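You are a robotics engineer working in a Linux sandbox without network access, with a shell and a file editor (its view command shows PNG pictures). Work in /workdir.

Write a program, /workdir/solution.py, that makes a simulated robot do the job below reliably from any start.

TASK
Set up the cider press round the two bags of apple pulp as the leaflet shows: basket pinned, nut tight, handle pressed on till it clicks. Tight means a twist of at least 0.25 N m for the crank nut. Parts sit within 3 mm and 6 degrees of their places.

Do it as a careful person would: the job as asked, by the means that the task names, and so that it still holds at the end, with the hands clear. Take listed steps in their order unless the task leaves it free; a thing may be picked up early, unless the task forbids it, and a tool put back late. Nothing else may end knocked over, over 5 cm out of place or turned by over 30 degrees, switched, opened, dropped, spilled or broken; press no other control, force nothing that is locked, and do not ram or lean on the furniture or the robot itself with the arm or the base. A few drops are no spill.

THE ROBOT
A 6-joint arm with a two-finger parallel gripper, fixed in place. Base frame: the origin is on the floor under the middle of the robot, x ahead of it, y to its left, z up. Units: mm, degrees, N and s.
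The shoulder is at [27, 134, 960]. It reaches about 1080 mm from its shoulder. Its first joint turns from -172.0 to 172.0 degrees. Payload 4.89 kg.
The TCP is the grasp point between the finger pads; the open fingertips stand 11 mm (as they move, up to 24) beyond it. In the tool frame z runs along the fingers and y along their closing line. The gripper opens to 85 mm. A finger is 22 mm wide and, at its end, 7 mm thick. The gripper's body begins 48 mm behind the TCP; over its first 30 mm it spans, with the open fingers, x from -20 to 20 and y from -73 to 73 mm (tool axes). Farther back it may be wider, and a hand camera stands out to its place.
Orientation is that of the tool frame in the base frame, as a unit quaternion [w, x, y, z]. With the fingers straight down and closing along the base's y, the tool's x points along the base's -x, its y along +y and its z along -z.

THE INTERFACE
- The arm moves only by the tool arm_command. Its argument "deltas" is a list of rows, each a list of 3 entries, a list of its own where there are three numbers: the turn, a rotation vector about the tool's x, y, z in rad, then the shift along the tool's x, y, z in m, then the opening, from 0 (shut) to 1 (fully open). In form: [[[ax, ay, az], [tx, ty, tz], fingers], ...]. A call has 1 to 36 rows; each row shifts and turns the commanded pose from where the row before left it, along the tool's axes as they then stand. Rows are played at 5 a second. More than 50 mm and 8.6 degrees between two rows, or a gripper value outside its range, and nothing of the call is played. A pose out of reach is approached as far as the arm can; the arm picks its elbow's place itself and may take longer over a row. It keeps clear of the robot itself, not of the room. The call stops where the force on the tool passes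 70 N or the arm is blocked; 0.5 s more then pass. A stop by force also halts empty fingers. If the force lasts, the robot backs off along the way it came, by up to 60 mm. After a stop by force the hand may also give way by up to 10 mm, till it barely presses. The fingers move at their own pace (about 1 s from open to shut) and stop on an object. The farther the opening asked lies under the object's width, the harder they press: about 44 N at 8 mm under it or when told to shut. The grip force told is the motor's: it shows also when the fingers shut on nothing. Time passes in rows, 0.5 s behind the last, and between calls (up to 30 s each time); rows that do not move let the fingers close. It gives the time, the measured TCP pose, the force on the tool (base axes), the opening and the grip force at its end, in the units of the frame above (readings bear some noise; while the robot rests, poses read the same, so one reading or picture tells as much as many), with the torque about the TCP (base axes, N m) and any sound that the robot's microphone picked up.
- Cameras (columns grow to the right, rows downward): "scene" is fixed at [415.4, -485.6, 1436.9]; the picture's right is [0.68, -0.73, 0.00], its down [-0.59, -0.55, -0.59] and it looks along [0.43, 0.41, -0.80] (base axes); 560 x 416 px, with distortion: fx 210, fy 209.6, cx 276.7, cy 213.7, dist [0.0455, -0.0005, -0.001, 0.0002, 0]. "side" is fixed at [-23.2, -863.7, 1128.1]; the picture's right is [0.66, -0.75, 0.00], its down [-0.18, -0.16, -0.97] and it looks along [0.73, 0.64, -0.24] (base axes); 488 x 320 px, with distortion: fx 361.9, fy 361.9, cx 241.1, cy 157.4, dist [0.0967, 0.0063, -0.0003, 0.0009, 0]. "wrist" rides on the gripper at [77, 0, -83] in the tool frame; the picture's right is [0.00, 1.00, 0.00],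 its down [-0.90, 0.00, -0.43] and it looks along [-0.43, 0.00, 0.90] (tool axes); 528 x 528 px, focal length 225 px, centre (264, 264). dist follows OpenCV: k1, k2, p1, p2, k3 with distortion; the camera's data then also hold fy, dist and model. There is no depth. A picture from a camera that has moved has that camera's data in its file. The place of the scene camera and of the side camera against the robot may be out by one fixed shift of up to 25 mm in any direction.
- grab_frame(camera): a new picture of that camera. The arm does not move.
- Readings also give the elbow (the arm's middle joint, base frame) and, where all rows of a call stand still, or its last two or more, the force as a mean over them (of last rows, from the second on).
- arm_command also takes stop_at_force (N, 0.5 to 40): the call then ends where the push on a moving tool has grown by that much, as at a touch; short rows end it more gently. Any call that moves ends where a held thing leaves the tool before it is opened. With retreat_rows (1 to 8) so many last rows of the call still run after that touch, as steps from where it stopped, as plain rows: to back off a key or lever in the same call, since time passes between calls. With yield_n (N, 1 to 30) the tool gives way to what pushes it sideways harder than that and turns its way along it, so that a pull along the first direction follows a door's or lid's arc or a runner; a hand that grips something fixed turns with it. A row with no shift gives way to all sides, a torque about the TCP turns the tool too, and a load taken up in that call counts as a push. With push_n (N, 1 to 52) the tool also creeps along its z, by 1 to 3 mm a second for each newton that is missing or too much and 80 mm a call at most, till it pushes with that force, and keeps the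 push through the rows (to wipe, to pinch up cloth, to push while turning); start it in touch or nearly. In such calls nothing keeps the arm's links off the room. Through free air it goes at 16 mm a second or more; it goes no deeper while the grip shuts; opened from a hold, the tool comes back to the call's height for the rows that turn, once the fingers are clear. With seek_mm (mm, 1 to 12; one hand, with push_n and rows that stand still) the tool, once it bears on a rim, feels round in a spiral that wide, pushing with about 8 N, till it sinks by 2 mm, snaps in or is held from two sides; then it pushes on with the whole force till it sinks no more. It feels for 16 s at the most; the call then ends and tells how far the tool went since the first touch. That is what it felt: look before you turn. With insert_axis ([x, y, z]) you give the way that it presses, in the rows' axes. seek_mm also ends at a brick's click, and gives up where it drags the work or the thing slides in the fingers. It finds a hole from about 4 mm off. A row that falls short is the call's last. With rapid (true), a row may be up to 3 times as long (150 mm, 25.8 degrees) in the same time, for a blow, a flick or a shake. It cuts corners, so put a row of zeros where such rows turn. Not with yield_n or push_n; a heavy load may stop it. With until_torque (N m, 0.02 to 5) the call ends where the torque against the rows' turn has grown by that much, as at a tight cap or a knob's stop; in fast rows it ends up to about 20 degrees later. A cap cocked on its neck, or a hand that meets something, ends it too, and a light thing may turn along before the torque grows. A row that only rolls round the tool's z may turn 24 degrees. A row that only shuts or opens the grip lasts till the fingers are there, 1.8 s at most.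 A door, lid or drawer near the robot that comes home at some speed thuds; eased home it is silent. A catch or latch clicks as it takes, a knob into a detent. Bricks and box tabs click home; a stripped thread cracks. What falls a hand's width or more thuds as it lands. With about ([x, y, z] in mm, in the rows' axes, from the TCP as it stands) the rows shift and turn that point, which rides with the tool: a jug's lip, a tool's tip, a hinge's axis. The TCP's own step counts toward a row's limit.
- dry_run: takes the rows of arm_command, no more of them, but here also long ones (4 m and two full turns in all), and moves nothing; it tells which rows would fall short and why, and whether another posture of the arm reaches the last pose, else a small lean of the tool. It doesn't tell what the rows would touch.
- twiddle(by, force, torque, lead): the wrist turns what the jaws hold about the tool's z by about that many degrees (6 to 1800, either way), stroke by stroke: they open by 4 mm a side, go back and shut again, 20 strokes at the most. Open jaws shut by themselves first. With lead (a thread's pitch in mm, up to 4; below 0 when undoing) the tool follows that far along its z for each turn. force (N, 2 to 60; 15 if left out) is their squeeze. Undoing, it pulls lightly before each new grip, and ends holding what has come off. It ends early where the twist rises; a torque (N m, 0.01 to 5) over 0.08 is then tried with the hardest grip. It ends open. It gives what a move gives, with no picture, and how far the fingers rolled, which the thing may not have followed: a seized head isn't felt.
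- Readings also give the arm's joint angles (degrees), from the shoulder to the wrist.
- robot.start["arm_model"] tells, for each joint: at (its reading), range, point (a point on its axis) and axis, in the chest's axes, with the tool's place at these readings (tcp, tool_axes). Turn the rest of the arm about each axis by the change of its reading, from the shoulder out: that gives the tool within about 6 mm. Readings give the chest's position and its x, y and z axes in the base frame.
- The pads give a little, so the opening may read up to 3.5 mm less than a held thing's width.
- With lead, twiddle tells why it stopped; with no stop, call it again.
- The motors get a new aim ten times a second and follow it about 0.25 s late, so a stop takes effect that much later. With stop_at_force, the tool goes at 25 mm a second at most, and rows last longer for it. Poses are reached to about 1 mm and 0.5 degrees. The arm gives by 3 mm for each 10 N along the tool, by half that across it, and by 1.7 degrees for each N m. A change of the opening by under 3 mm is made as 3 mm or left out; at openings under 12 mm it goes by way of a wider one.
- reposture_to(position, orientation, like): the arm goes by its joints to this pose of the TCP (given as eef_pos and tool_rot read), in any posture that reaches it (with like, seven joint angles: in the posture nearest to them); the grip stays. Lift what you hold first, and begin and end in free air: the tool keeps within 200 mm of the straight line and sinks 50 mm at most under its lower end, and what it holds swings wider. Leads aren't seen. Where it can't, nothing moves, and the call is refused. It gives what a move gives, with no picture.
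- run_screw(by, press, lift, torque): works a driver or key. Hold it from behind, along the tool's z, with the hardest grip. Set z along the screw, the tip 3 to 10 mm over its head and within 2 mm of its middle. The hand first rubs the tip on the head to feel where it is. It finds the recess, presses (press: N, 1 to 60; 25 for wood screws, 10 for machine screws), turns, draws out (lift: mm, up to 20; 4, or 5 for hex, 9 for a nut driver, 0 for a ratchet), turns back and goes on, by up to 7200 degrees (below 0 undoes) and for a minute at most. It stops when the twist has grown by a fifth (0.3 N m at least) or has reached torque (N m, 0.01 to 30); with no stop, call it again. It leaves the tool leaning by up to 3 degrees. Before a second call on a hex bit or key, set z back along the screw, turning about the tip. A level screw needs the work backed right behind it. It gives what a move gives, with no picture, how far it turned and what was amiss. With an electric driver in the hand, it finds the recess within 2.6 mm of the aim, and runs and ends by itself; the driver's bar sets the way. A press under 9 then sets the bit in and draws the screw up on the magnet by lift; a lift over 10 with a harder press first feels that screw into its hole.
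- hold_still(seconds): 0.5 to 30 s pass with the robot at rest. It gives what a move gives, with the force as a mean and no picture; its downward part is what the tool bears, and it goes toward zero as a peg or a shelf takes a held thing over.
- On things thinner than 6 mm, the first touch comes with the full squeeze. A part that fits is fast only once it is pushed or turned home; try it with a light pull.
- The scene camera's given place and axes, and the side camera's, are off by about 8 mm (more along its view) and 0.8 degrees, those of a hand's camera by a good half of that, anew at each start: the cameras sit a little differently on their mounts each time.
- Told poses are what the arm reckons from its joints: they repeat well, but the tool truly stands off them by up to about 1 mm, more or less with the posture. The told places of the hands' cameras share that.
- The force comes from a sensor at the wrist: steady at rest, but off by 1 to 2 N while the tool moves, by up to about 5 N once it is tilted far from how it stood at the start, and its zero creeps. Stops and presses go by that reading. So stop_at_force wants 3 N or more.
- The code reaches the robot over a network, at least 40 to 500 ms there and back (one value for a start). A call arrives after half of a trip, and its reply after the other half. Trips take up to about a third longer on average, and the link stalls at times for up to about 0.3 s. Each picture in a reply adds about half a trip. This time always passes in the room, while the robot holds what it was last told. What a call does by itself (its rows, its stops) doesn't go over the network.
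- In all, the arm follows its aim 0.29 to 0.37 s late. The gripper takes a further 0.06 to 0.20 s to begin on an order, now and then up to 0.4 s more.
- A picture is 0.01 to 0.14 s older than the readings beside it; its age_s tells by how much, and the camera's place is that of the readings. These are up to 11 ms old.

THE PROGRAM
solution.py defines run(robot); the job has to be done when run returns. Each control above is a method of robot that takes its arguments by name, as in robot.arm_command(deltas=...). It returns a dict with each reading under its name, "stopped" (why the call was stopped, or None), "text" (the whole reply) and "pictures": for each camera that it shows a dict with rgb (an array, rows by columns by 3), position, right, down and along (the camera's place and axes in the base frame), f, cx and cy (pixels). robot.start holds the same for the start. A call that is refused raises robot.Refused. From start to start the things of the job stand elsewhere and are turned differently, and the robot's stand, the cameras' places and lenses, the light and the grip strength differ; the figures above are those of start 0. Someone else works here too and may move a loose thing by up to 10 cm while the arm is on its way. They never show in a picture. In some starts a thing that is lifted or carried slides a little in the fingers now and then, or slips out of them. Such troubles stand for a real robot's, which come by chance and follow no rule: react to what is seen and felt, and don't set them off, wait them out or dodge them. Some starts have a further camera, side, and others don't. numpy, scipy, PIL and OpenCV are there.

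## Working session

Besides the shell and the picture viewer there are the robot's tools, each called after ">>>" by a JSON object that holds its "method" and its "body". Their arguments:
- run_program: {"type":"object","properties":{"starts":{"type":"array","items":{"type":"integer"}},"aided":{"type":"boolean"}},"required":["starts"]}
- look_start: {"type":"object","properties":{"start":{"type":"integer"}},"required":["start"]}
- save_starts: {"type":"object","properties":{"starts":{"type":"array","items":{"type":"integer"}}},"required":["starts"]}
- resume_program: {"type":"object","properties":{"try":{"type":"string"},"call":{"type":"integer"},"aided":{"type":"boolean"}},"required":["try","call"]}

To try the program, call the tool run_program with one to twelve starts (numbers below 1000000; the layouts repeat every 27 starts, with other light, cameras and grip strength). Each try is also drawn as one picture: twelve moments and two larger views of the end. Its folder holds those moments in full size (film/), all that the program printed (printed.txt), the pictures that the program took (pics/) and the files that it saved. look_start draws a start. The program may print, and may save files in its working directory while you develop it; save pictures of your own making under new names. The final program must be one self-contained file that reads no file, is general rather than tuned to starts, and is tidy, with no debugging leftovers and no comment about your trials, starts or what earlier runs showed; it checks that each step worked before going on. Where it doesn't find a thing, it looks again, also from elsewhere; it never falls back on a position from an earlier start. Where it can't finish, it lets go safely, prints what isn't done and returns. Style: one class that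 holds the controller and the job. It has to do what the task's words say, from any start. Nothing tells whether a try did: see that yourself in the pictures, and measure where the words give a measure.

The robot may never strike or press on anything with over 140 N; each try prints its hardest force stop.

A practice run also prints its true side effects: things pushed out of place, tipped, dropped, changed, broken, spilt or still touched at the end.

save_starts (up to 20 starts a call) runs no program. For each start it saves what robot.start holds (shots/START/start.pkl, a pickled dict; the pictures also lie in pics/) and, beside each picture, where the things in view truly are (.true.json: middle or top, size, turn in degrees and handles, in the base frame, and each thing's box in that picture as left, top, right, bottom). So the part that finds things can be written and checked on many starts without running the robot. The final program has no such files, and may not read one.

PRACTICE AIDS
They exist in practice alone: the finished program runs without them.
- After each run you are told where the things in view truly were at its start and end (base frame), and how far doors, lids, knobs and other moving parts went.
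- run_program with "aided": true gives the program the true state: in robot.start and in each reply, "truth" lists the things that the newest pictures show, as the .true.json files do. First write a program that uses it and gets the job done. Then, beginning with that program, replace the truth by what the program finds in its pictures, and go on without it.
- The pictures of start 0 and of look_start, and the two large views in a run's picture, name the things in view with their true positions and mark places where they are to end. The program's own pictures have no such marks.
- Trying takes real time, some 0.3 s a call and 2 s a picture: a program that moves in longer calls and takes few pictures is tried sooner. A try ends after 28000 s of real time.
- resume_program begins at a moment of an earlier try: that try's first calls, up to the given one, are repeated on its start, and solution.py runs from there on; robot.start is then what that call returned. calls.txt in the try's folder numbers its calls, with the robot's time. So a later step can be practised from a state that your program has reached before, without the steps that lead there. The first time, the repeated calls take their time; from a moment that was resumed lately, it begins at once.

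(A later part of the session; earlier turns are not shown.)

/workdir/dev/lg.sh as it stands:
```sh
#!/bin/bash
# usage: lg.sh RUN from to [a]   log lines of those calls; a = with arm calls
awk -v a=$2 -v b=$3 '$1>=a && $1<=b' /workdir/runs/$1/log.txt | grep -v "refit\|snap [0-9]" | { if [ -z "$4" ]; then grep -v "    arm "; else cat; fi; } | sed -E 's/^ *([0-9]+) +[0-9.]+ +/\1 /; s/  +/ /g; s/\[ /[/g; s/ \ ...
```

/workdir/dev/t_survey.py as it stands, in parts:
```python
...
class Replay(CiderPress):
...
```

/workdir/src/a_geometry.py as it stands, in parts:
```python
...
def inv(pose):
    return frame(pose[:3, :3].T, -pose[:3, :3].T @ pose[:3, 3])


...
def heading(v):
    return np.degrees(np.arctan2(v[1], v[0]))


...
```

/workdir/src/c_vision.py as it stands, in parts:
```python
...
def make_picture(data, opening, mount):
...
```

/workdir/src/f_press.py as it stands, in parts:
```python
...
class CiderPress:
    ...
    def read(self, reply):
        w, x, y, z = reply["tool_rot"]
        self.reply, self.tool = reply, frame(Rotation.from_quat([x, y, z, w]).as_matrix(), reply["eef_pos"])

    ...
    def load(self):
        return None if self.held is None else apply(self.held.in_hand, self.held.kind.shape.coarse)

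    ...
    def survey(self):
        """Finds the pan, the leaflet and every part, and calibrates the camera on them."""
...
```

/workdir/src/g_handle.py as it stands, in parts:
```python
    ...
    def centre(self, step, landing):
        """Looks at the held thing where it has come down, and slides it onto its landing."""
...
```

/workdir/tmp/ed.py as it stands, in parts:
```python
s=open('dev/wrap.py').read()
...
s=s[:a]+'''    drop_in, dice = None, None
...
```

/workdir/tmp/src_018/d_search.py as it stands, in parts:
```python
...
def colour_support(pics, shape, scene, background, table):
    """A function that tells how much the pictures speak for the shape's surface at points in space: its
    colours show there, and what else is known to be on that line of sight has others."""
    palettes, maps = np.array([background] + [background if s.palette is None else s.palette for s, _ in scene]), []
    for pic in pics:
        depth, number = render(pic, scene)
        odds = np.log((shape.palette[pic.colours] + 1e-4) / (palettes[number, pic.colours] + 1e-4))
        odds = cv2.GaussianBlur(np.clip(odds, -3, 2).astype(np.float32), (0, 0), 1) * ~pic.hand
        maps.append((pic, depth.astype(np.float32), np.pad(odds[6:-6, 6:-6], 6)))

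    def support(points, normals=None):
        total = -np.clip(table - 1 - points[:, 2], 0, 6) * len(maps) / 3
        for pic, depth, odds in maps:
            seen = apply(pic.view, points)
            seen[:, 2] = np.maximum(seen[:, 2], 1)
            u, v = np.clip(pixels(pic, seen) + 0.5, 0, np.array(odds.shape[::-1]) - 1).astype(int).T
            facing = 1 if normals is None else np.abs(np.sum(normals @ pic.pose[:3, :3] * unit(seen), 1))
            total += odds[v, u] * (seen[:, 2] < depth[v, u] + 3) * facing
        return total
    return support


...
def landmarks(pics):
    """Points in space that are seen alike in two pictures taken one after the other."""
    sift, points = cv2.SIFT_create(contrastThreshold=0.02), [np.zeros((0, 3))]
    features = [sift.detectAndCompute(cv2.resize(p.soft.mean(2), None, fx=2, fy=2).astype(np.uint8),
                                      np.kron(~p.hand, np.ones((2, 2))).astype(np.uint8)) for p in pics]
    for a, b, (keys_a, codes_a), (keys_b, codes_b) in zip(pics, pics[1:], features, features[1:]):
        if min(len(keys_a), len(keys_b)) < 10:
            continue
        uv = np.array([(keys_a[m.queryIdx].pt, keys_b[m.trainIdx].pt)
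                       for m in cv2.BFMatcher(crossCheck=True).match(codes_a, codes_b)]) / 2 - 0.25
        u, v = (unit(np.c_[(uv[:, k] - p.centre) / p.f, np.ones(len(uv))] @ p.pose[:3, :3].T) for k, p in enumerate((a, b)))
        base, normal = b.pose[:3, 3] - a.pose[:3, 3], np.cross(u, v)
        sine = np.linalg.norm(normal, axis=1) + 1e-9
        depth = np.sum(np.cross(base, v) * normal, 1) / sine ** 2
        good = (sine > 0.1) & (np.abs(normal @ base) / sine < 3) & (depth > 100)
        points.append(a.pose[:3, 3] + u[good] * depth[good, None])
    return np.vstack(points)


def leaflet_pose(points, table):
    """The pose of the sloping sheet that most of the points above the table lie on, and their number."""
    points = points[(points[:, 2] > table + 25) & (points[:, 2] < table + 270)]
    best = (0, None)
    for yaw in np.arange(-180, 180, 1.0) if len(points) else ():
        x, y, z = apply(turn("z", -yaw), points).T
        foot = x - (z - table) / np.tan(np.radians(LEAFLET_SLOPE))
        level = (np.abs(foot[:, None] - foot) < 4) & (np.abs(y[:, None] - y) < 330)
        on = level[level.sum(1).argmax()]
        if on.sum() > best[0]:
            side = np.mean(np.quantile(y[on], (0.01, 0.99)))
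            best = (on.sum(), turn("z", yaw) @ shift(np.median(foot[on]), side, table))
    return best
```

```bash
cd /workdir
for s in 51 53 60 64 66 67; do mv runs/019_start$s tmp/unrun_019_$s; done; export OMP_NUM_THREADS=1; python3 dev/t_bias.py 019; python3 dev/t_plan.py 8 | cut -c1-400; dev/lg.sh 019_start72 104 160 | grep -v "confirm [^b]\|confirm b[lo]\| pan 0" | cut -c1-130; python3 - <<'P'
import sys,resource; sys.argv=['x']; __name__='x'
exec(open('/workdir/dev/t_survey.py').read())
m=lambda:resource.getrusage(0).ru_maxrss//1024
print('kit',m()); r=pickle.load(open('runs/019_start62/rec.pkl','rb')); print('rec',m()); c=Replay(r)
l0=landmarks
def landmarks(p):
    print('before sift',m()); x=l0(p); print('after sift',m(),len(x)); return x
c.survey(); print('end',m())
P
```

```text
drain grid         n=5 true mean [ 0.1 -0.2] sd [0.6 0.8] max 1.5 | believed mean [0.2 0.1] sd [0.3 0.6] | diff sd [0.4 0.4]
back bag           n=5 true mean [ 0.1 -0. ] sd [0.5 0.7] max 1.3 | believed mean [0.3 0.4] sd [0.4 0.6] | diff sd [0.2 0.6]
front bag          n=5 true mean [-0.1 -0.7] sd [0.4 0.5] max 1.8 | believed mean [-0.1 -0.2] sd [0.7 1. ] | diff sd [0.4 0.8]
black basket half  n=5 true mean [ 0.  -0.3] sd [1.  0.6] max 1.5 | believed mean [ 0.1 -0.2] sd [0.9 0.6] | diff sd [0.3 0.2]
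red basket half    n=5 true mean [ 0.  -0.3] sd [0.2 0.3] max 0.8 | believed mean [0.2 0. ] sd [0.5 0.2] | diff sd [0.4 0.2]
left pin           n=5 true mean [ 0.4 -0.7] sd [0.8 0.6] max 1.6 | believed mean [0.3 0.1] sd [0.6 0.1] | diff sd [0.4 0.6]
right pin          n=5 true mean [-0.  -0.5] sd [0.8 1. ] max 1.8 | believed mean [0.3 0.2] sd [0.8 0.7] | diff sd [0.4 0.5]
back board         n=5 true mean [-0.  -0.7] sd [0.4 0.4] max 1.1 | believed mean [ 0.1 -0.3] sd [0.4 0.4] | diff sd [0.2 0.6]
front board        n=5 true mean [-0.1 -1.2] sd [0.2 0.3] max 1.6 | believed mean [ 0.2 -0.6] sd [0.3 0.2] | diff sd [0.4 0.2]
left block         n=5 true mean [ 0.  -1.3] sd [0.2 0.3] max 1.9 | believed mean [ 0.4 -0.6] sd [0.3 0.3] | diff sd [0.3 0.3]
right block        n=5 true mean [-0.  -0.6] sd [0.3 0.6] max 1.6 | believed mean [-0.4 -0.2] sd [0.3 0.3] | diff sd [0.3 0.4]
thrust plate       n=5 true mean [ 0.1 -0.7] sd [0.4 0.4] max 1.2 | believed mean [-0.  -0.4] sd [0.3 0.3] | diff sd [0.2 0.2]
8: grid:2.5(-25,-25) bag:0.6(-10,-10) bag:2.3(-5,-5,+9) black:1.0(0,0) red h:0.9(0,0) pin:3.7(40,-50,+3) pin:5.1(25,-65,+3) board:0.7(5,5) board:1.4(30,30) block:1.8(5,5) S(-25 w24 skew14) block:1.8(0,0) plate:0.3(0,0) nut:0.4(0,0) handl:2.1(-35,50) 41s
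106 in hand 0.49 (0.58; 0) 115 [0.2 0.1 0.] [-0.1 -0.1 -0.2] #37
106 landing [0. 9. 0.] 0
107 SLIPPED bag [-88.9 -22.3 65.6]
109 relocate ['bag']
113 found [(0, array([-125.7, 9.2, 25.6]), array([0., -0., 1.]))] #39
113 audit
123 audited drain grid 0.67 0.95 [0.4 -0.8 0.4] 0.4
123 audited back bag 0.64 0.62 [1. 0.2 0.2] 0.3
123 ===== front bag cost 6.9 lean 0 w 41 [0. 36.2 57.7] (None, array([408.2, 482.1, 734.3]))
125 confirm bag 0.60 0.55 184 0.4 #45
128 MISSED
129 ===== front bag cost 7.9 lean 0 w 41 [0. 36.2 57.7] (None, array([408.2, 482.1, 734.3]))
131 confirm bag 0.63 0.56 184 0.2 #46
135 at grasp 0.69 139 [0.3 -0. -0.] 0.0 tool off [-0. 0.6 -0.9] #47
136 width 41 44.7
137 MISSED
138 ===== front bag cost 8.9 lean 0 w 41 [0. 36.2 57.7] (None, array([408.2, 482.1, 734.3]))
140 confirm bag 0.58 0.56 184 2.4 #48
144 at grasp 0.63 141 [-0. -0.2 0.] 0.0 tool off [0.5 -0.1 -0.] #49
145 width 41 44.7
146 MISSED
147 ===== front bag cost 5.2 lean 5 w 53.6 [-27.9 29.9 49.5] False
149 confirm bag 0.66 0.62 179 2.4 #50
153 at grasp 0.55 160 [0.4 0.5 0.] 0.2 tool off [0.6 -0.5 -0.1] #51
154 width 53.6 53.7
156 in hand 0.48 (0.55; 0) 139 [-0.3 -0.1 -0.3] [0. 0.1 -0.1] #52
156 landing [0. 12. 0.] 0
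158 in hand 0.49 (0.48; 0) 140 [-0.1 0. -0.] [0.1 -0.2 0.1] #53
160 lowered [0 0] [1. 0.4 0.1]
kit 95
rec 172
before sift 368
after sift 605 619
end 605
```

```bash
cd /workdir; grep -h "centre\|misfit" runs/019_start{63,65}/log.txt | grep -v "pin\|grid\|plate\|handle" | sed -E 's/^ *([0-9]+) +[0-9.]+ +/\1 /; s/  +/ /g; s/\[ /[/g; s/ \]/]/g; s/([0-9]\.[0-9][0-9])[0-9]+/\1/g' | paste - - - | cut -c1-190; for d in runs/019_*; do awk -v r=${d: -2} '/=====/{lab=$4" "$5} /    arm /{f=$0; sub(/.* F /,"",f); sub(/ T.*/,"",f)} /lowered/{n=split($0,a,"[][]"); split(a[4],z," "); if (z[3]>2.5) print r,$1,lab,"off",a[2],"err",a[4],"F",f}' $d/log.txt; done | sed -E 's/  +/ /g'
```

```text
71 centre 0.46 112 [-1. -0.1] [-1. 0.1] -0.0 0.4	72 centred 1 [0.3 -0.1 -0.2] 0.3	77 misfit back bag 0.70 0.69 158 [0.9 -0.2 0.] 0.29
94 centre 0.49 117 [1.2 0.4] [1. 0.5] 0.2 -0.2	96 centred 2 [-0.3 -0.1 -0.6] 0.2	102 misfit front bag 0.65 0.62 158 [-1.1 8.7 0.2] 0.91
109 misfit front bag 0.58 0.55 164 [0.2 -0.3 0.3] 0.76	210 centre 0.56 121 [-1.2 0.5] [-1.4 0.5] 0.1 -0.2	212 centred 2 [0.1 -0.5 0.9] -0.2
217 misfit back bag 0.70 0.68 159 [-0.6 11.3 0.1] 0.54	224 misfit back bag 0.54 0.51 152 [-0. 0.8 0.2] 0.79	241 centre 0.55 320 [-0.1 -0.1] [-0.2 -0.2] -0.3 -0.4
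241 centred 0 [-0.2 -0.2 0.] -0.4	246 misfit black basket half 0.58 0.49 477 [0.2 -0.3 -0.2] 0.22	264 centre 0.56 405 [-0.3 -0.2] [-0.4 -0.1] -0.1 -0.2
264 centred 0 [-0.4 -0.1 0.] -0.2	269 misfit red basket half 0.63 0.55 605 [-0.4 0.1 -0.1] 0.16	344 centre 0.47 163 [0.6 0.2] [0.9 0.2] -0.0 -0.1
345 centred 1 [0.1 0.2 -0.2] -0.3	350 misfit back board 0.46 0.44 217 [-0.2 -0.2 -0.1] 0.09	367 centre 0.67 112 [-0.6 -0.6] [-0.6 -0.7] -0.1 -0.1
368 centred 1 [-0.5 -0.1 -0.2] -0.2	373 misfit front board 0.74 0.74 218 [-0.4 0.2 0.] 0.50	390 centre 0.49 86 [1.1 1.2] [1.3 1.2] 0.0 0.7
393 centred 2 [0.3 0.2 -0.] 0.2	398 misfit left block 0.49 0.48 111 [-0.2 -0.7 -0.] 0.47	413 centre 0.47 88 [-0.7 -0.3] [-0.9 -0.3] 0.2 -0.1
414 centred 1 [0.4 0.1 -0.3] -0.0	419 misfit right block 0.56 0.55 111 [-0.3 0.2 -0.1] 0.71	73 centre 0.46 110 [-1. 0.] [-0.9 0.2] 0.3 0.7
75 centred 2 [0.2 -0.5 0.7] 0.1	80 misfit back bag 0.63 0.59 174 [0.6 0. 0.2] 0.30	98 centre 0.53 132 [-1.1 -1.3] [-1. -1.1] 0.0 -0.0
99 centred 1 [0.2 0.2 -0.2] -0.1	104 misfit front bag 0.67 0.63 175 [-0.6 9.2 0.1] 0.26	111 misfit front bag 0.58 0.56 164 [-0.6 -1.3 0.4] 0.67
129 centre 0.60 338 [-0.7 -0.3] [-0.4 -0.3] -0.1 0.0	129 centred 0 [-0.4 -0.3 0.] 0.0	134 misfit black basket half 0.64 0.57 497 [-0.4 -0.2 -0.3] 0.21
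152 centre 0.65 451 [0.6 -1.5] [0.6 -1.4] 0.2 0.1	155 centred 2 [0.1 0.7 -0.8] 0.2	160 misfit red basket half 0.63 0.58 626 [-0.4 -0.1 -0.1] 0.24
225 centre 0.57 169 [0.5 0.1] [0.7 0.1] 0.1 0.1	225 centred 0 [0.7 0.1 0.] 0.1	230 misfit back board 0.56 0.55 208 [0.6 0.4 -0.1] 0.35
247 centre 0.71 113 [-0.9 -0.8] [-0.8 -0.8] -0.2 -0.0	248 centred 1 [-0.1 0.5 -0.4] -0.1	253 misfit front board 0.76 0.76 216 [0. -0. 0.] 0.24
267 centre 0.44 86 [-0.9 -0.5] [-0.9 -0.5] -0.2 -0.5	268 centred 1 [-0.3 0.5 -0.1] -0.1	274 misfit left block 0.56 0.55 111 [0.1 -0.2 -0.] 0.32
292 centre 0.56 85 [-0.5 0.8] [-0.6 0.7] -0.1 -0.0	292 centred 0 [-0.6 0.7 0.] -0.0	297 misfit right block 0.53 0.51 111 [-0.4 0.8 -0.] 0.17
63 122 black basket off 0 0 err 0.5 -0.2 63.6 F 0.0 -0.2 0.7
63 126 black basket off 0 0 err 0.1 -0.1 63.6 F 0.7 -0.2 0.4
63 130 black basket off 1.3 0. err 0. -0.1 63.4 F 0.3 0.0 0.4
63 134 black basket off -1.3 0. err 0.2 -0.6 63.2 F -0.2 -0.2 0.4
63 138 black basket off 0. 1.3 err -0.3 0. 63.3 F -0.2 -0.1 0.7
63 142 black basket off -0. -1.3 err -0.4 0.4 63.2 F 0.2 -0.1 0.7
63 146 black basket off 1.7 1.7 err 0.4 0.1 63.4 F 0.4 -0.4 0.5
63 150 black basket off -1.7 -1.7 err -0.3 -0.1 63. F 0.0 -0.1 1.1
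63 154 black basket off -1.7 1.7 err 0.7 -0. 63.1 F 0.0 -0.1 0.8
63 158 black basket off 1.7 -1.7 err -0.2 0.2 63.1 F -0.3 -0.3 0.8
65 46 drain grid off 0 0 err 0.8 -0.4 35.7 F 1.3 0.2 -1.4
65 434 crank handle off 0 0 err 0.8 -1. 11.5 F -2.7 0.3 -0.1
71 424 crank handle off 0 0 err -0.1 0.8 10.5 F -0.7 0.6 0.4
72 58 drain grid off 0 0 err 0.4 0.4 99. F 0.5 2.1 -1.3
72 62 drain grid off 0 0 err 0.2 0.1 64. F 0.7 3.8 -0.2
72 393 thrust plate off 0 0 err 0.6 0.2 13.9 F -0.2 0.1 -3.8
72 397 thrust plate off 0 0 err 0.1 0. 9.9 F 0.6 0.7 -4.4
```

```bash
cd /workdir; dev/lg.sh 019_start63 100 182 | grep -v "confirm\| pan 0\|width\|in hand\|lowered" | cut -c1-130; cat > tmp/q.py <<'E'
import sys; sys.argv=['x']; __name__='x'
exec(open('/workdir/dev/t_survey.py').read())
import inspect
src=open('src/d_search.py').read(); src=src[src.index('def landmarks'):src.index('def leaflet_pose')]
for d in sorted(glob.glob('runs/01[89]*/rec.pkl')):
    r=pickle.load(open(d,'rb')); n=[i for i,l in enumerate(open(d.replace('rec.pkl','log.txt')).read().split('turned')[0].split('\n')) if ' pic ' in l]; k=len(n)
    pics=[make_picture(r['log'][s['call']][2]['pictures']['wrist'],s['opening'],r['mount']) for s in r['shots'][k-7:k]]
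    pan=r['things'][0][1]; L=[p for n,p in r['things'] if n=='leaflet'][0]; line=d.split('/')[1][-2:]
    for f in (2,1):
        exec(src if f==2 else src.replace('cv2.resize(p.soft.mean(2), None, fx=2, fy=2)','p.soft.mean(2)').replace('np.kron(~p.hand, np.ones((2, 2)))','(~p.hand)').replace(') / 2 - 0.25',')'))
        P=landmarks(pics); c,pose=leaflet_pose(P[np.linalg.norm(P-pan[:3,3],axis=1)<600],r['table']); o=inv(L)@pose
        line+=' | n=%d (%.0f,%.0f) %.0f'%(c,o[0,3],o[1,3],heading(o[:,0]))
    print(line)
E
OMP_NUM_THREADS=1 python3 tmp/q.py
```

```text
102 misfit front bag 0.65 0.62 158 [-1.1 8.7 0.2] 0.910099993515388
102 push bag 0.13516674301991938
109 misfit front bag 0.58 0.55 164 [0.2 -0.3 0.3] 0.7607820062245594
109 ===== black basket half cost 1.0 lean 0 w 7.8 [0. 64.2 86.2] False
115 at grasp 0.67 495 [-0. 0. -0.] 0.0 tool off [-0.4 -0.4 -1.1] #38
118 landing [0. 0. 0.] 0
160 landing [0. 0. 0.] 0
168 audit
178 audited drain grid 0.51 0.60 [0.5 -0. 0.4] 0.4
178 audited back bag 0.18 0.52 [0.9 -0.2 0.] 0.3
178 audited front bag 0.60 0.53 [0.4 1. 0.4] 1.5
178 relocate ['bag']
42 | n=242 (1,-2) 1 | n=260 (0,1) 0
43 | n=396 (1,-0) 0 | n=286 (0,4) 0
46 | n=299 (0,-0) -0 | n=214 (0,3) -0
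47 | n=376 (1,-1) 0 | n=349 (1,-7) 0
48 | n=205 (1,-7) -0 | n=195 (1,-3) 1
50 | n=326 (1,-1) 1 | n=336 (1,-0) 1
54 | n=240 (1,3) 0 | n=157 (1,16) 0
56 | n=418 (1,1) 0 | n=324 (0,7) 0
57 | n=305 (1,-7) 0 | n=303 (1,-10) 0
58 | n=150 (1,-1) -0 | n=141 (0,13) -0
59 | n=224 (1,6) 0 | n=216 (1,8) 0
61 | n=317 (1,-0) -0 | n=242 (1,1) -0
52 | n=421 (1,-8) 0 | n=279 (1,1) 0
62 | n=399 (1,-5) 0 | n=280 (1,4) 0
63 | n=307 (1,-0) 0 | n=284 (1,-1) 1
65 | n=328 (0,-11) -0 | n=247 (0,-12) -0
71 | n=317 (1,-4) 0 | n=259 (1,-7) 0
72 | n=313 (1,1) -0 | n=312 (1,3) -0
```

```bash
cd /workdir; wc -l src/*.py; cat dev/mk.sh; cat dev/ed.py; cat src/a_geometry.py src/b_kit.py
```

```text
   196 src/a_geometry.py
   158 src/b_kit.py
   174 src/c_vision.py
   227 src/d_search.py
   192 src/e_reach.py
   413 src/f_press.py
   560 src/g_handle.py
  1920 total
#!/bin/bash
cd /workdir; cat src/[a-y]_*.py dev/wrap.py dev/m_$1.py > solution.py
echo "DROPS = ${DROPS:-0}" >> solution.py
python3 - "$2" "$3" >> solution.py <<'P'
import sys,pickle,base64,zlib,numpy as np
if sys.argv[1]:
    r=pickle.load(open(f'runs/{sys.argv[1]}/rec.pkl','rb')); s=r['snaps'][int(sys.argv[2])]
    pal={k:None if v is None else np.where(v<1e-6,0,v).astype(np.float32) for k,v in r['palettes'].items()}
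    print('RESUME =',base64.b64encode(zlib.compress(pickle.dumps((s,pal))))); print('call',pickle.loads(s)['call'],file=sys.stderr)
else: print('RESUME = None')
P
python3 -m py_compile solution.py && wc -l solution.py
def sub(f,a,b):
    f=f if '/' in f else __import__('glob').glob(f'/workdir/src/{f}_*.py')[0]
    s=open(f).read(); assert s.count(a)==1,(f,a,s.count(a)); open(f,'w').write(s.replace(a,b))
"""Sets up a cider press round two bags of apple pulp, in the leaflet's order.

Every part has a mesh model. Parts are found by colour and outline in the wrist camera's pictures
and located by fitting the model's edges; the same fit calibrates the camera and tells how a part
sits in the fingers. Grasps and paths are chosen against the arm's reach and a height map of the
table. Units: mm, degrees, N. Poses are 4 x 4 matrices.
"""
import math
from contextlib import suppress
from functools import lru_cache
from itertools import product
from types import SimpleNamespace

import cv2
import numpy as np
from scipy.ndimage import gaussian_filter, maximum_filter1d
from scipy.spatial import ConvexHull, cKDTree
from scipy.spatial.transform import Rotation


# ---------------------------------------------------------------- poses

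def unit(v):
    v = np.asarray(v, float)
    return v / np.linalg.norm(v, axis=-1, keepdims=True)


def frame(rot=np.eye(3), pos=(0, 0, 0)):
    pose = np.eye(4)
    pose[:3, :3], pose[:3, 3] = rot, pos
    return pose


def shift(x, y, z):
    return frame(pos=(x, y, z))


def turn(axis, degrees):
    c, s = np.cos(np.radians(degrees)), np.sin(np.radians(degrees))
    i, j = {"x": (1, 2), "y": (2, 0), "z": (0, 1)}[axis]
    pose = np.eye(4)
    pose[i, i], pose[i, j], pose[j, i], pose[j, j] = c, -s, s, c
    return pose


def twist(v):
    """The pose of a shift v[:3] and a rotation vector v[3:] (rad)."""
    return frame(Rotation.from_rotvec(v[3:]).as_matrix(), v[:3])


def inv(pose):
    return frame(pose[:3, :3].T, -pose[:3, :3].T @ pose[:3, 3])


def rigid(pose):
    """The pose without the rounding errors that long products gather."""
    u, _, vt = np.linalg.svd(pose[:3, :3])
    return frame(u @ vt, pose[:3, 3])


def apply(pose, points):
    return np.asarray(points, float) @ pose[:3, :3].T + pose[:3, 3]


def raised(pose, height):
    return shift(0, 0, height) @ pose


def angle_between(a, b):
    return np.degrees(np.arccos(np.clip((np.sum(a[:3, :3] * b[:3, :3]) - 1) / 2, -1, 1)))


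def distance(a, b):
    return np.linalg.norm(a[:3, 3] - b[:3, 3])


def between(a, b, step, degrees=7):
    """Evenly spaced poses on the straight way from a to b, with b but without a."""
    n = max(1, math.ceil(distance(a, b) / step), math.ceil(angle_between(a, b) / degrees))
    spin = Rotation.from_matrix(a[:3, :3].T @ b[:3, :3]).as_rotvec()
    return [frame(a[:3, :3] @ Rotation.from_rotvec(spin * t).as_matrix(), a[:3, 3] + (b - a)[:3, 3] * t)
            for t in np.arange(1, n + 1) / n]


def levelled(pose, height):
    """The upright pose at this height, with the same place and heading."""
    return shift(*pose[:2, 3], height) @ turn("z", heading(pose[:, 0]))


def heading(v):
    return np.degrees(np.arctan2(v[1], v[0]))


def towards(degrees):
    return turn("z", degrees)[:3, 0]


def wrapped(degrees, period=360):
    return (degrees + period / 2) % period - period / 2


def pointing(yaw, lean=0):
    """Fingers down, leant about their closing line to point toward yaw; the camera is behind."""
    return turn("z", yaw) @ turn("y", 180 - lean)


# ---------------------------------------------------------------- meshes

def loft(rings, closed):
    """Vertices and outward triangles of the solid through a row of cross-sections."""
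    rings = np.asarray(rings, float)
    n, m = rings.shape[:2]
    faces = []
    for i, j in product(range(n if closed else n - 1), range(m)):
        a, b = i * m + j, i * m + (j + 1) % m
        c, d = (i + 1) % n * m + j, (i + 1) % n * m + (j + 1) % m
        faces += [(a, c, d), (a, d, b)]
    if not closed:
        last = (n - 1) * m
        for j in range(1, m - 1):
            faces += [(0, j, j + 1), (last, last + j + 1, last + j)]
    vertices, faces = rings.reshape(-1, 3), np.array(faces)
    volume = np.sum(vertices[faces[:, 0]] * np.cross(vertices[faces[:, 1]], vertices[faces[:, 2]]))
    return vertices, faces if volume > 0 else faces[:, ::-1]


def lathe(profile, n=32, arc=None, at=np.eye(4)):
    r, z = np.array(profile, float).T
    a = np.radians(np.linspace(*arc, n + 1) if arc else np.arange(n) * 360 / n)[:, None]
    return loft(apply(at, np.stack([r * np.cos(a), r * np.sin(a), z + 0 * a], -1)), not arc)


def tube(r0, r1, z0, z1, n=32, arc=None, at=np.eye(4)):
    return lathe([(r0, z0), (r1, z0), (r1, z1), (r0, z1)], n, arc, at)


def prism(outline, z0, z1, at=np.eye(4)):
    return loft([apply(at, [(x, y, z) for x, y in outline]) for z in (z0, z1)], False)


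def box(x0, x1, y0, y1, z0, z1):
    return prism([(x0, y0), (x1, y0), (x1, y1), (x0, y1)], z0, z1)


def half_disc(profile, gap, n=24):
    """A turned profile, cut off along y = gap."""
    r, z = np.array(profile, float).T
    first = np.arcsin(gap / r)
    a = first + (np.pi - 2 * first) * np.linspace(0, 1, n + 1)[:, None]
    return loft(np.stack([r * np.cos(a), r * np.sin(a), z + 0 * a], -1), False)


def skin(solids, spacing):
    """Points spread over the solids' surfaces."""
    points = []
    for vertices, faces in solids:
        for corners in vertices[faces]:
            longest = np.linalg.norm(np.roll(corners, 1, 0) - np.roll(corners, 2, 0), axis=1).argmax()
            a, b, c = np.roll(corners, -longest, 0)
            u, v = np.meshgrid(*[np.linspace(0, 1, int(np.linalg.norm(e - a) / spacing) + 2) for e in (b, c)])
            inside = u + v < 1.001
            points.append(a + u[inside, None] * (b - a) + v[inside, None] * (c - a))
    points = np.vstack(points)
    cells = np.round(points / (0.6 * spacing)).astype(np.int64) @ (1, 1 << 20, 1 << 40)
    return points[np.unique(cells, return_index=True)[1]]


def make_shape(spacing=2.5, grain=1.0, **painted):
    """A part's model, from its solids by colour: triangles, sample points on the edges that can
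    show, and surface points."""
    solids = sum(painted.values(), [])
    starts = np.cumsum([0] + [len(v) for v, _ in solids])
    vertices = np.vstack([v for v, _ in solids])
    faces = np.vstack([f + s for (_, f), s in zip(solids, starts)])
    normals = np.cross(vertices[faces[:, 1]] - vertices[faces[:, 0]], vertices[faces[:, 2]] - vertices[faces[:, 0]])
    real = np.linalg.norm(normals, axis=1) > 1e-6
    faces, normals = faces[real], unit(normals[real])
    sides = {}
    for k, face in enumerate(faces.tolist()):
        for a, b in zip(face, face[1:] + face[:1]):
            sides.setdefault((min(a, b), max(a, b)), []).append(k)
    rows = []
    for (a, b), pair in sides.items():
        if len(pair) == 2 and normals[pair[0]] @ normals[pair[1]] < 0.9995:
            n = max(1, round(np.linalg.norm(vertices[a] - vertices[b]) / spacing))
            rows += [(a, b, *pair, (i + 0.5) / n) for i in range(n)]
    rows = np.array(rows)
    a, b, left, right = rows[:, :4].astype(int).T
    middle = (vertices.min(0) + vertices.max(0)) / 2
    return SimpleNamespace(
        vertices=vertices, faces=faces, normals=normals, middle=middle, round=False, palette=None,
        radius=np.linalg.norm(vertices - middle, axis=1).max(),
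        points=vertices[a] + (vertices[b] - vertices[a]) * rows[:, 4:], tangents=unit(vertices[b] - vertices[a]),
        left=normals[left], right=normals[right], crease=np.sum(normals[left] * normals[right], 1) < 0.6,
        fine=skin(solids, grain), medium=skin(solids, 2 * grain), coarse=skin(solids, 6 * grain),
        paints={paint: skin(some, 2 * spacing) for paint, some in painted.items() if paint != "steel"})


# ---------------------------------------------------------------- the kit
# A part's frame has its origin under its bottom face, on its own or the spindle's axis.
# The pan's spout points along -y. Heights are measured from the table top.

PAN_FLOOR, SPINDLE_TOP = 36.0, 171.0
GRID_TOP, BAG_TOP, BOARD_TOP, BLOCK_TOP, PLATE_TOP = 44.0, 96.0, 110.0, 134.0, 154.0
EYE_X, EYE_TOP, BLOCK_X = 82.2, 54.5, 28.0
PIN_SHAFT, STAND_TOP = 23.0, 24.0
NUT_HUB, PEG_X, ARM_TOP, PEG_TOP = 38.6, 48.0, 18.0, 31.5
LEAFLET_SLOPE, PITCH = 60.0, 2.0
TIGHT_TORQUE = 0.42  # N m; well over the 0.25 asked for


def kit_shapes():
    def disc(hole, radius, thick, hub, height, n=40):
        return [lathe([(hole, 0), (radius, 0), (radius, thick), (hub, thick), (hub, height), (hole, height)], n)]

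    def basket_half(eye, colour):
        staves = [tube(60.3, 68.1, 0, 70, 2, (81.5 + k * 19.65, 98.5 + k * 19.65)) for k in range(-4, 5)]
        hoops = [tube(68.1, 70.1, z, z + 14.5, 24, (3, 177)) for z in (9.4, 39.6)]
        eyes = [tube(3.6, 8.6, eye, eye + 6.2, 20, at=shift(x, 0, 0)) for x in (-EYE_X, EYE_X)]
        return make_shape(3.5, wood=staves, **{colour: hoops + eyes})

    pan = [tube(89, 93.3, 33, 48.5, 56, (-81, 261)), tube(0, 89, 33, PAN_FLOOR, 56)]
    spout = [box(-12, 12, -119.5, -88, 33, 35.9)]
    spindle = lathe([(0, PAN_FLOOR), (6.8, PAN_FLOOR), (6.8, SPINDLE_TOP - 2), (5.3, SPINDLE_TOP), (0, SPINDLE_TOP)], 24)
    for s in (-1, 1):
        spout.append(box(s * 12, s * 15.2, -119.5, -92, 33, 45))
        pan.append(box(s * 60.7, s * 72, -1, 1, PAN_FLOOR, 44))
    lug = [(71.7, PAN_FLOOR), (77.4, PAN_FLOOR), (77.4, 44.5), (73.9, 44.5), (71.7, 41.5)]
    pan += [prism(lug, -4.8, 4.8, turn("z", a) @ turn("x", 90)) for a in (55, 125, 235, 305)]

    angles = np.radians(np.arange(48) * 7.5)
    hub = loft([[(q * np.cos(a), q * np.sin(a), z) for q, z in ((7.3, 0), (r, 0), (r, 20), (7.3, 20))]
                for a, r in zip(angles, 18.15 + 1.3 * np.cos(6 * angles))], True)
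    ball = [(10 * np.sin(a), 15 - 10 * np.cos(a)) for a in np.radians(np.arange(0, 181, 22.5))]
    nut = [hub, box(16, 55.7, -6.5, 6.5, 11.5, ARM_TOP), box(-25, -16, -5, 5, 11.5, ARM_TOP), lathe(ball, 16, at=shift(-32.9, 0, 0))]
    peg = tube(0, 3.9, ARM_TOP, PEG_TOP, 16, at=shift(PEG_X, 0, 0))

    bag = [(15.7, 0), (52.5, 0), (55, 1.4), (56, 5), (56.8, 26), (56, 46.5), (55, 49.9), (52.5, 51.3), (15.7, 51.3)]
    board = [half_disc([(9.4, 0), (58, 0), (58, 14), (9.4, 14)], 2), box(-6.5, 6.5, 22.2, 49.7, 14, 29.5)]
    shaft = [(0, 0), (1.2, 0), (2.5, 4), (2.5, PIN_SHAFT), (0, PIN_SHAFT)]
    head = [(0, PIN_SHAFT), (7.4, PIN_SHAFT), (7.4, 38), (6.4, 39), (0, 39)]
    handle = [(0, 12), (4.2, 12), (4.2, 0), (9, 0), (9.3, 12.8), (11.1, 22), (11.3, 30.6), (10.8, 35.3), (7.9, 37.8), (0, 37.8)]
    leaflet = prism([(-8, 0), (150, 0), (150, 270), (147, 270)], -220, 220, turn("x", 90))
    return {
        "pan": make_shape(3.5, blue=pan, spout=spout, steel=[spindle]),
        "leaflet": make_shape(10, 3, white=[leaflet]),
        "red half": basket_half(48.3, "red"),
        "black half": basket_half(40.4, "black"),
        "grid": make_shape(white=disc(7.8, 58.6, 8, 13, 22)),
        "bag": make_shape(pulp=[lathe(bag, 24, (6, 174))]),
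        "board": make_shape(wood=board),
        "plate": make_shape(blue=disc(8.1, 42, 7, 14.9, 20)),
        "nut": make_shape(2, red=nut, steel=[peg]),
        "block": make_shape(brown=[box(-11.8, 11.8, -41.7, 41.7, 0, 23.7)]),
        "stand": make_shape(2, brown=disc(3.4, 17.5, 4, 11.1, STAND_TOP, 24)),
        "handle": make_shape(1.5, brown=[lathe(handle, 20)]),
        "pin": make_shape(1.2, gold=[lathe(head, 20)], steel=[lathe(shaft, 12)]),
    }


def kit_grips():
    """The usual grips of each part, and makeshift ones for when it lies awry. A grip is the middle of the
    contact, the closing line, the width, how far below the contact the fingertips may go, and a cost."""
    def round_grips(height, width, depth, cost=0, x=0):
        return [((x, 0, height), towards(yaw), width, depth, cost) for yaw in range(0, 180, 15)]

    def wall_grips(angles, radius, height, width, depth, cost):
        return [(radius * towards(a) + (0, 0, height), towards(a), width, depth, cost + ((a - 90) / 70) ** 2) for a in angles]

    def face_grips(thickness, depth, *spots):
        return [((x, y, thickness / 2), (0, 0, 1), thickness, depth, 2) for x, y in spots]

    staves = 90 + np.arange(-4, 5) * 19.65
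    half = (wall_grips(staves, 64.2, 63, 7.8, 7.5, 0) + wall_grips(staves, 64.2, 66, 7.8, 4.5, 0.5),
            wall_grips(staves, 64.2, 5, 7.8, 4, 1) + face_grips(70, 8, (-63, 13), (63, 13), (0, 64)))
    return {
        "black half": half, "red half": half,
        "grid": (round_grips(16, 26, 6.5), face_grips(8, 8, (-46, 0))),
        "plate": (round_grips(14.5, 29.8, 6), face_grips(7, 8, (-32, 0))),
        "pin": (round_grips(31.5, 14.8, 6.5) + round_grips(34, 14.8, 6.5, 0.3), face_grips(39, 6, (0, 0))),
        "handle": (round_grips(28, 22.4, 9.5), face_grips(37.8, 8, (0, 0))),
        "nut": ([((0, 0, 11), towards(yaw), NUT_HUB, 9, 0) for yaw in (75, 105)] + round_grips(25.5, 7.8, 5.5, 1.5, PEG_X),
                face_grips(20, 6, (0, 0))),
        "board": ([((0, 36, 23), towards(0), 13, 7, 0), ((0, 36, 23), towards(90), 27.5, 7, 0.8)],
                  [((x, 30, 7), towards(90), 56, 7, 1.5) for x in (-10, 10)] + face_grips(14, 8, (-32, 22), (32, 22))),
        "bag": ([(apply(turn("z", 6 * s), (u * s, v, 40)), towards(90 + 6 * s), 2 * v, 12, cost)
                 for s in (-1, 1) for u, v, cost in ((26, 27.4, 0), (30, 26.8, 0.6))],
                wall_grips((15, 90, 165), 36.2, 42, 41, 7, 1) + face_grips(51.3, 10, (-32, 20), (0, 36), (32, 20))),
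        "block": ([((0, y, z), towards(0), 23.6, depth, cost + abs(y) / 50)
                   for y in (0, -14, 14, -22, 22, -30, 30) for z, depth, cost in ((15, 8, 0), (20.5, 3.7, 0.8))],
                  face_grips(23.7, 5, (0, -25), (0, 0), (0, 25)))}


def make_kit():
    """What is known of each kind of thing: its shape, number, grips, symmetry and ways to lie."""
    kit, grips = {}, kit_grips()
    for name, shape in kit_shapes().items():
        shape.round = name in ("grid", "plate", "stand", "pin", "handle")
        tilt = {"pin": 90, "handle": 85}.get(name, 0)
        yaws = [0] if shape.round and not tilt else range(0, 180 if name == "block" else 360, 15)
        rolls = range(0, 360, {"block": 90, "bag": 180}.get(name, 360))
        kit[name] = SimpleNamespace(
            name=name, shape=shape, grips=grips.get(name), count=2 if name in ("bag", "board", "block", "pin", "stand") else 1,
            twins=[shift(*shape.middle) @ turn("y", roll) @ shift(*-shape.middle) for roll in rolls],
            rests=[turn("z", yaw) @ lying(shape, turn("y", tilt)) for yaw in yaws])
    return kit


def righted(kind, pose):
    """Of the poses that look alike, the most upright; a round thing gets its y axis level."""
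    if kind.shape.round:
        return pose @ turn("z", heading(-pose[2]))
    return max((pose @ twin for twin in kind.twins), key=lambda twin: twin[2, 2])


def resting(kind, pose, table):
    """The pose that a thing takes when it is set on the table from this one."""
    level_axis = 0 if kind.rests[0][2, 2] > 0.9 else 2
    return shift(*apply(pose, kind.shape.middle)[:2], table) @ turn("z", heading(pose[:, level_axis])) @ kind.rests[0]


def lying(shape, tilt):
    """The pose in which a shape, tilted so, rests on the level 0 with its middle over the origin."""
    x, y, _ = apply(tilt, shape.middle)
    return shift(-x, -y, -apply(tilt, shape.vertices)[:, 2].min() if tilt[2, 2] < 0.99 else 0) @ tilt


# ---------------------------------------------------------------- the hand

CAMERA = frame(np.array([[0, -0.9029, -0.4298], [1, 0, 0], [0, -0.4298, 0.9029]]), (76.8, 0, -82.8))


def fingertip(opening):
    """How far the fingertips stand beyond the TCP; the links swing forward as they shut."""
    return np.sqrt(57.15 ** 2 - (opening / 2 - 5.4) ** 2) - 32.4


def finger_solids(opening):
    h, tip = opening / 2, fingertip(opening)
    knee_y, knee_z = np.interp(opening, [0, 40, 85], [65, 70, 71]), np.interp(opening, [0, 40, 85], [-73, -78, -95])
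    outer = [(h + 1, tip - 38), (h + 12, tip - 34), (h + 31, tip - 44), (h + 33, tip - 56), (knee_y, knee_z + 8),
             (knee_y, knee_z - 6), (30, -92), (30, -48), (h + 3, tip - 50)]
    inner = [(h + 1, tip - 42), (h + 13, tip - 46), (20, -80), (7, -74)]
    side = frame(np.array([[0, 0, 1], [1, 0, 0], [0, 1, 0]]))
    solids = [prism([(-30, -48), (30, -48), (44, -75), (38, -98), (-38, -98), (-44, -75)], -18, 18, side)]
    for s in (-1, 1):
        solids += [prism([(s * y, z) for y, z in outer], -15, 15, side),
                   prism([(s * y, z) for y, z in inner], -19.5, 19.5, side)]
    return [box(-11, 11, s * h, s * (h + 7), tip - 38, tip) for s in (-1, 1)] + solids


def housing_solids():
    return [tube(0, 39, -150, -98, 16), box(-58, -36, -25, 25, -124, -80),
            box(64, 104, -18, 18, -122, -80), box(38, 70, -8, 8, -134, -108)]
```

```bash
cd /workdir; cat src/c_vision.py
```

```text
# ---------------------------------------------------------------- pictures and edges

def make_picture(data, opening, mount):
    told = rigid(frame(np.array([data["right"], data["down"], data["along"]]).T, data["position"]))
    pic = SimpleNamespace(soft=cv2.GaussianBlur(data["rgb"].astype(np.float32), (0, 0), 0.7), f=data["f"],
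                          centre=np.array([data["cx"], data["cy"]]) - 0.5, told=told, paints=None)
    remount(pic, mount)
    mask = np.zeros(data["rgb"].shape[:2], np.uint8)
    for vertices, faces in finger_solids(opening) + housing_solids()[:1]:
        seen = apply(inv(CAMERA @ mount), vertices)
        seen[:, 2] = np.maximum(seen[:, 2], 5)
        for corners in np.round(pixels(pic, seen)[faces]).astype(np.int32):
            cv2.fillConvexPoly(mask, corners, 1)
    pic.hand = cv2.dilate(mask, np.ones((7, 7), np.uint8)) > 0
    return pic


def remount(pic, mount):
    pic.pose = pic.told @ mount
    pic.view = inv(pic.pose)


def pixels(pic, seen):
    """Picture coordinates of points given in the camera's frame."""
    return seen[..., :2] / seen[..., 2:] * pic.f + pic.centre


def on_plane(pic, uv, height):
    """Where the rays through picture points meet a level plane (far away if they never do)."""
    xy = (np.asarray(uv, float) - pic.centre) / pic.f
    rays = np.concatenate([xy, np.ones_like(xy[..., :1])], -1) @ pic.pose[:3, :3].T
    return pic.pose[:3, 3] + rays * (height - pic.pose[2, 3]) / np.minimum(rays[..., 2:], -1e-3)


def in_view(pic, seen):
    """Which points of the camera's frame fall inside the picture and beside the hand."""
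    uv = np.round(pixels(pic, np.c_[seen[:, :2], np.maximum(seen[:, 2], 1)])).astype(int)
    good = (seen[:, 2] > 20) & ((uv > 5) & (uv < np.array(pic.hand.shape[::-1]) - 6)).all(1)
    good[good] = ~pic.hand[uv[good, 1], uv[good, 0]]
    return good


def hidden(seen, placed):
    """Which points of the camera's frame lie behind any of the (shape, pose in that frame)."""
    behind = np.zeros(len(seen), bool)
    if not len(seen):
        return behind
    uv = seen[:, :2] / seen[:, 2:]
    low, high, sight = uv.min(0), uv.max(0), unit(seen)
    for shape, pose in placed:
        middle = apply(pose, shape.middle)
        if np.min(middle @ middle - np.maximum(sight @ middle, 0) ** 2) > shape.radius ** 2:
            continue
        corners = apply(pose, shape.vertices)[shape.faces]
        facing = np.sum(shape.normals @ pose[:3, :3].T * corners[:, 0], 1) < -1e-3
        corners = corners[facing & (corners[:, :, 2].min(1) > 5)]
        flat = corners[..., :2] / corners[..., 2:]
        corners = corners[((flat.max(1) > low) & (flat.min(1) < high)).all(1)]
        if len(corners):
            share = np.linalg.inv(corners.transpose(0, 2, 1)).transpose(1, 0, 2).astype(np.float32) @ seen.T.astype(np.float32)
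            behind |= ((share.min(0) > 0) & (share.sum(0) > 1 + 1 / seen[:, 2])).any(0)
    return behind


def visible_edges(pic, shape, pose, scene):
    """Indices of the shape's edge points that the picture should show."""
    local = pic.view @ pose
    to_eye = inv(local)[:3, 3] - shape.points
    left, right = np.sum(shape.left * to_eye, 1) > 0, np.sum(shape.right * to_eye, 1) > 0
    seen = apply(local, shape.points)
    index = np.flatnonzero((left != right) | (shape.crease & left))
    index = index[in_view(pic, seen[index])]
    return index[~hidden(seen[index], [(shape, local)] + [(s, pic.view @ p) for s, p in scene])]


def match_edges(pic, seen, tangents, reach):
    """Normals in the picture, offsets along them to the nearest strong edge, and those edges' weights."""
    uv = pixels(pic, seen)
    along = pixels(pic, seen + tangents * 0.1) - uv
    along /= np.linalg.norm(along, axis=1, keepdims=True) + 1e-9
    normal = along[:, ::-1] * (1, -1)
    steps = np.arange(-reach - 1.5, reach + 1.6, 0.5)
    line = uv[:, None] + normal[:, None] * steps[:, None]
    profile = sum(cv2.remap(pic.soft, (line + along[:, None] * k).astype(np.float32), None, cv2.INTER_LINEAR,
                            borderMode=cv2.BORDER_REPLICATE) for k in (-1.2, 0, 1.2)) / 3
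    slope = np.linalg.norm(profile[:, 2:] - profile[:, :-2], axis=2)
    peak = (slope[:, 1:-1] >= slope[:, :-2]) & (slope[:, 1:-1] > slope[:, 2:])
    merit = peak * np.minimum(slope[:, 1:-1], 25) * np.exp(-0.5 * (steps[2:-2] / (0.7 * reach)) ** 2)
    rows, k = np.arange(len(seen)), merit.argmax(1)
    before, top, after = slope[rows, k], slope[rows, k + 1], slope[rows, k + 2]
    offset = steps[k + 2] + 0.25 * (after - before) / np.maximum(2 * top - before - after, 1e-3) * peak[rows, k]
    return normal, offset, np.clip((top - 3) / 9, 0, 1) * peak[rows, k]


def edge_equations(pic, shape, pose, index, reach):
    """Weighted edge offsets, and their derivatives by a motion of the part (about its middle, in base
    axes) and by a motion of the camera."""
    local = pic.view @ pose
    seen = apply(local, shape.points[index])
    normal, offset, weight = match_edges(pic, seen, shape.tangents[index] @ local[:3, :3].T, reach)
    pull = np.c_[normal, -np.sum(normal * seen[:, :2], 1) / seen[:, 2]] * pic.f / seen[:, 2:]
    in_base = pull @ pic.pose[:3, :3].T
    lever = (shape.points[index] - shape.middle) @ pose[:3, :3].T
    return (offset, weight / (1 + (offset / (reach / 4)) ** 2),
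            np.c_[in_base, np.cross(lever, in_base)], -np.c_[pull, np.cross(seen, pull)])


def moved(shape, pose, motion):
    middle = apply(pose, shape.middle)
    return rigid(shift(*middle) @ twist(motion) @ shift(*-middle) @ pose)


def freedom(shifts, turns, axes=np.eye(3)):
    """Stiffness of a pose that may be off by about so many mm and degrees along the given axes."""
    both = np.kron(np.eye(2), axes)
    return both @ np.diag(1 / np.r_[shifts, np.radians(turns)] ** 2) @ both.T * 4


ON_TABLE = freedom((30, 30, 0.1), (0.05, 0.05, 30))
ANYHOW = freedom((15, 15, 15), (25, 25, 25))


def fit(pics, shape, pose, stiffness, scene=(), reaches=(6, 4, 3, 2, 2)):
    """Moves the pose till the model's edges lie on the pictures'. Returns the pose, the share of edge
    points that then match, and how many were in view."""
    total = np.zeros(6)
    if shape.round:
        spin = np.r_[0, 0, 0, pose[:3, 2]]
        stiffness = stiffness + 1e8 * np.outer(spin, spin)
    for step, reach in enumerate(reaches):
        if step % 2 == 0:
            shown = [(pic, visible_edges(pic, shape, pose, scene)) for pic in pics]
        terms = [edge_equations(pic, shape, pose, index, reach)[:3] for pic, index in shown if len(index)]
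        if not terms:
            return pose, 0.0, 0
        offset, weight, rows = (np.concatenate(t) for t in zip(*terms))
        motion = np.linalg.solve(stiffness + rows.T @ (rows * weight[:, None]), rows.T @ (weight * offset) - stiffness @ total)
        total += motion
        pose = moved(shape, pose, motion)
    return pose, float(np.mean(weight)), len(weight)


def refit(pics, shape, pose, firm, loose, scene, guesses=()):
    """A fit close to the pose, or a wider one if that is clearly better."""
    close = fit(pics, shape, pose, firm, scene, (5, 3, 3, 2, 2))
    fits = [fit(pics, shape, guess, loose, scene, (12, 9, 6, 4, 3, 2, 2)) for guess in [pose, *guesses]]
    wide = max(((found, quality * min(1, count / (close[2] + 1)), count) for found, quality, count in fits), key=lambda f: f[1])
    NOTE("refit %.2f %.2f" % (close[1], wide[1]), close[2], wide[2], "%.1f %.1f" % (gap(shape, close[0], pose), gap(shape, wide[0], pose)))
    return wide if wide[1] > max(0.3, close[1] + 0.07) else close


def calibrate(pics, parts, mount, reaches):
    """Fits the camera's mount, the table's height and the poses of the parts on it together.
    Returns the mount and how far the table is higher than was thought."""
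    rise = 0.0
    for reach in reaches:
        size = 7 + 3 * len(parts)
        matrix, vector = np.diag([0.1] * 3 + [1e3] * 3 + [0.01] + [0.01, 0.01, 10] * len(parts)), np.zeros(size)
        for (k, part), pic in product(enumerate(parts), pics):
            index = visible_edges(pic, part.kind.shape, part.pose, [(p.kind.shape, p.pose) for p in parts if p is not part])
            if len(index):
                offset, weight, by_part, by_camera = edge_equations(pic, part.kind.shape, part.pose, index, reach)
                rows, columns = np.c_[by_camera, by_part[:, [2, 0, 1, 5]]], np.r_[0:7, 7 + 3 * k:10 + 3 * k]
                matrix[np.ix_(columns, columns)] += rows.T @ (rows * weight[:, None])
                vector[columns] += rows.T @ (weight * offset)
        step = np.linalg.solve(matrix, vector)
        mount, rise = mount @ twist(step[:6]), rise + step[6]
        for part, (x, y, yaw) in zip(parts, step[7:].reshape(-1, 3)):
            part.pose = moved(part.kind.shape, part.pose, np.array([x, y, step[6], 0, 0, yaw]))
        for pic in pics:
            remount(pic, mount)
    return mount, rise
```

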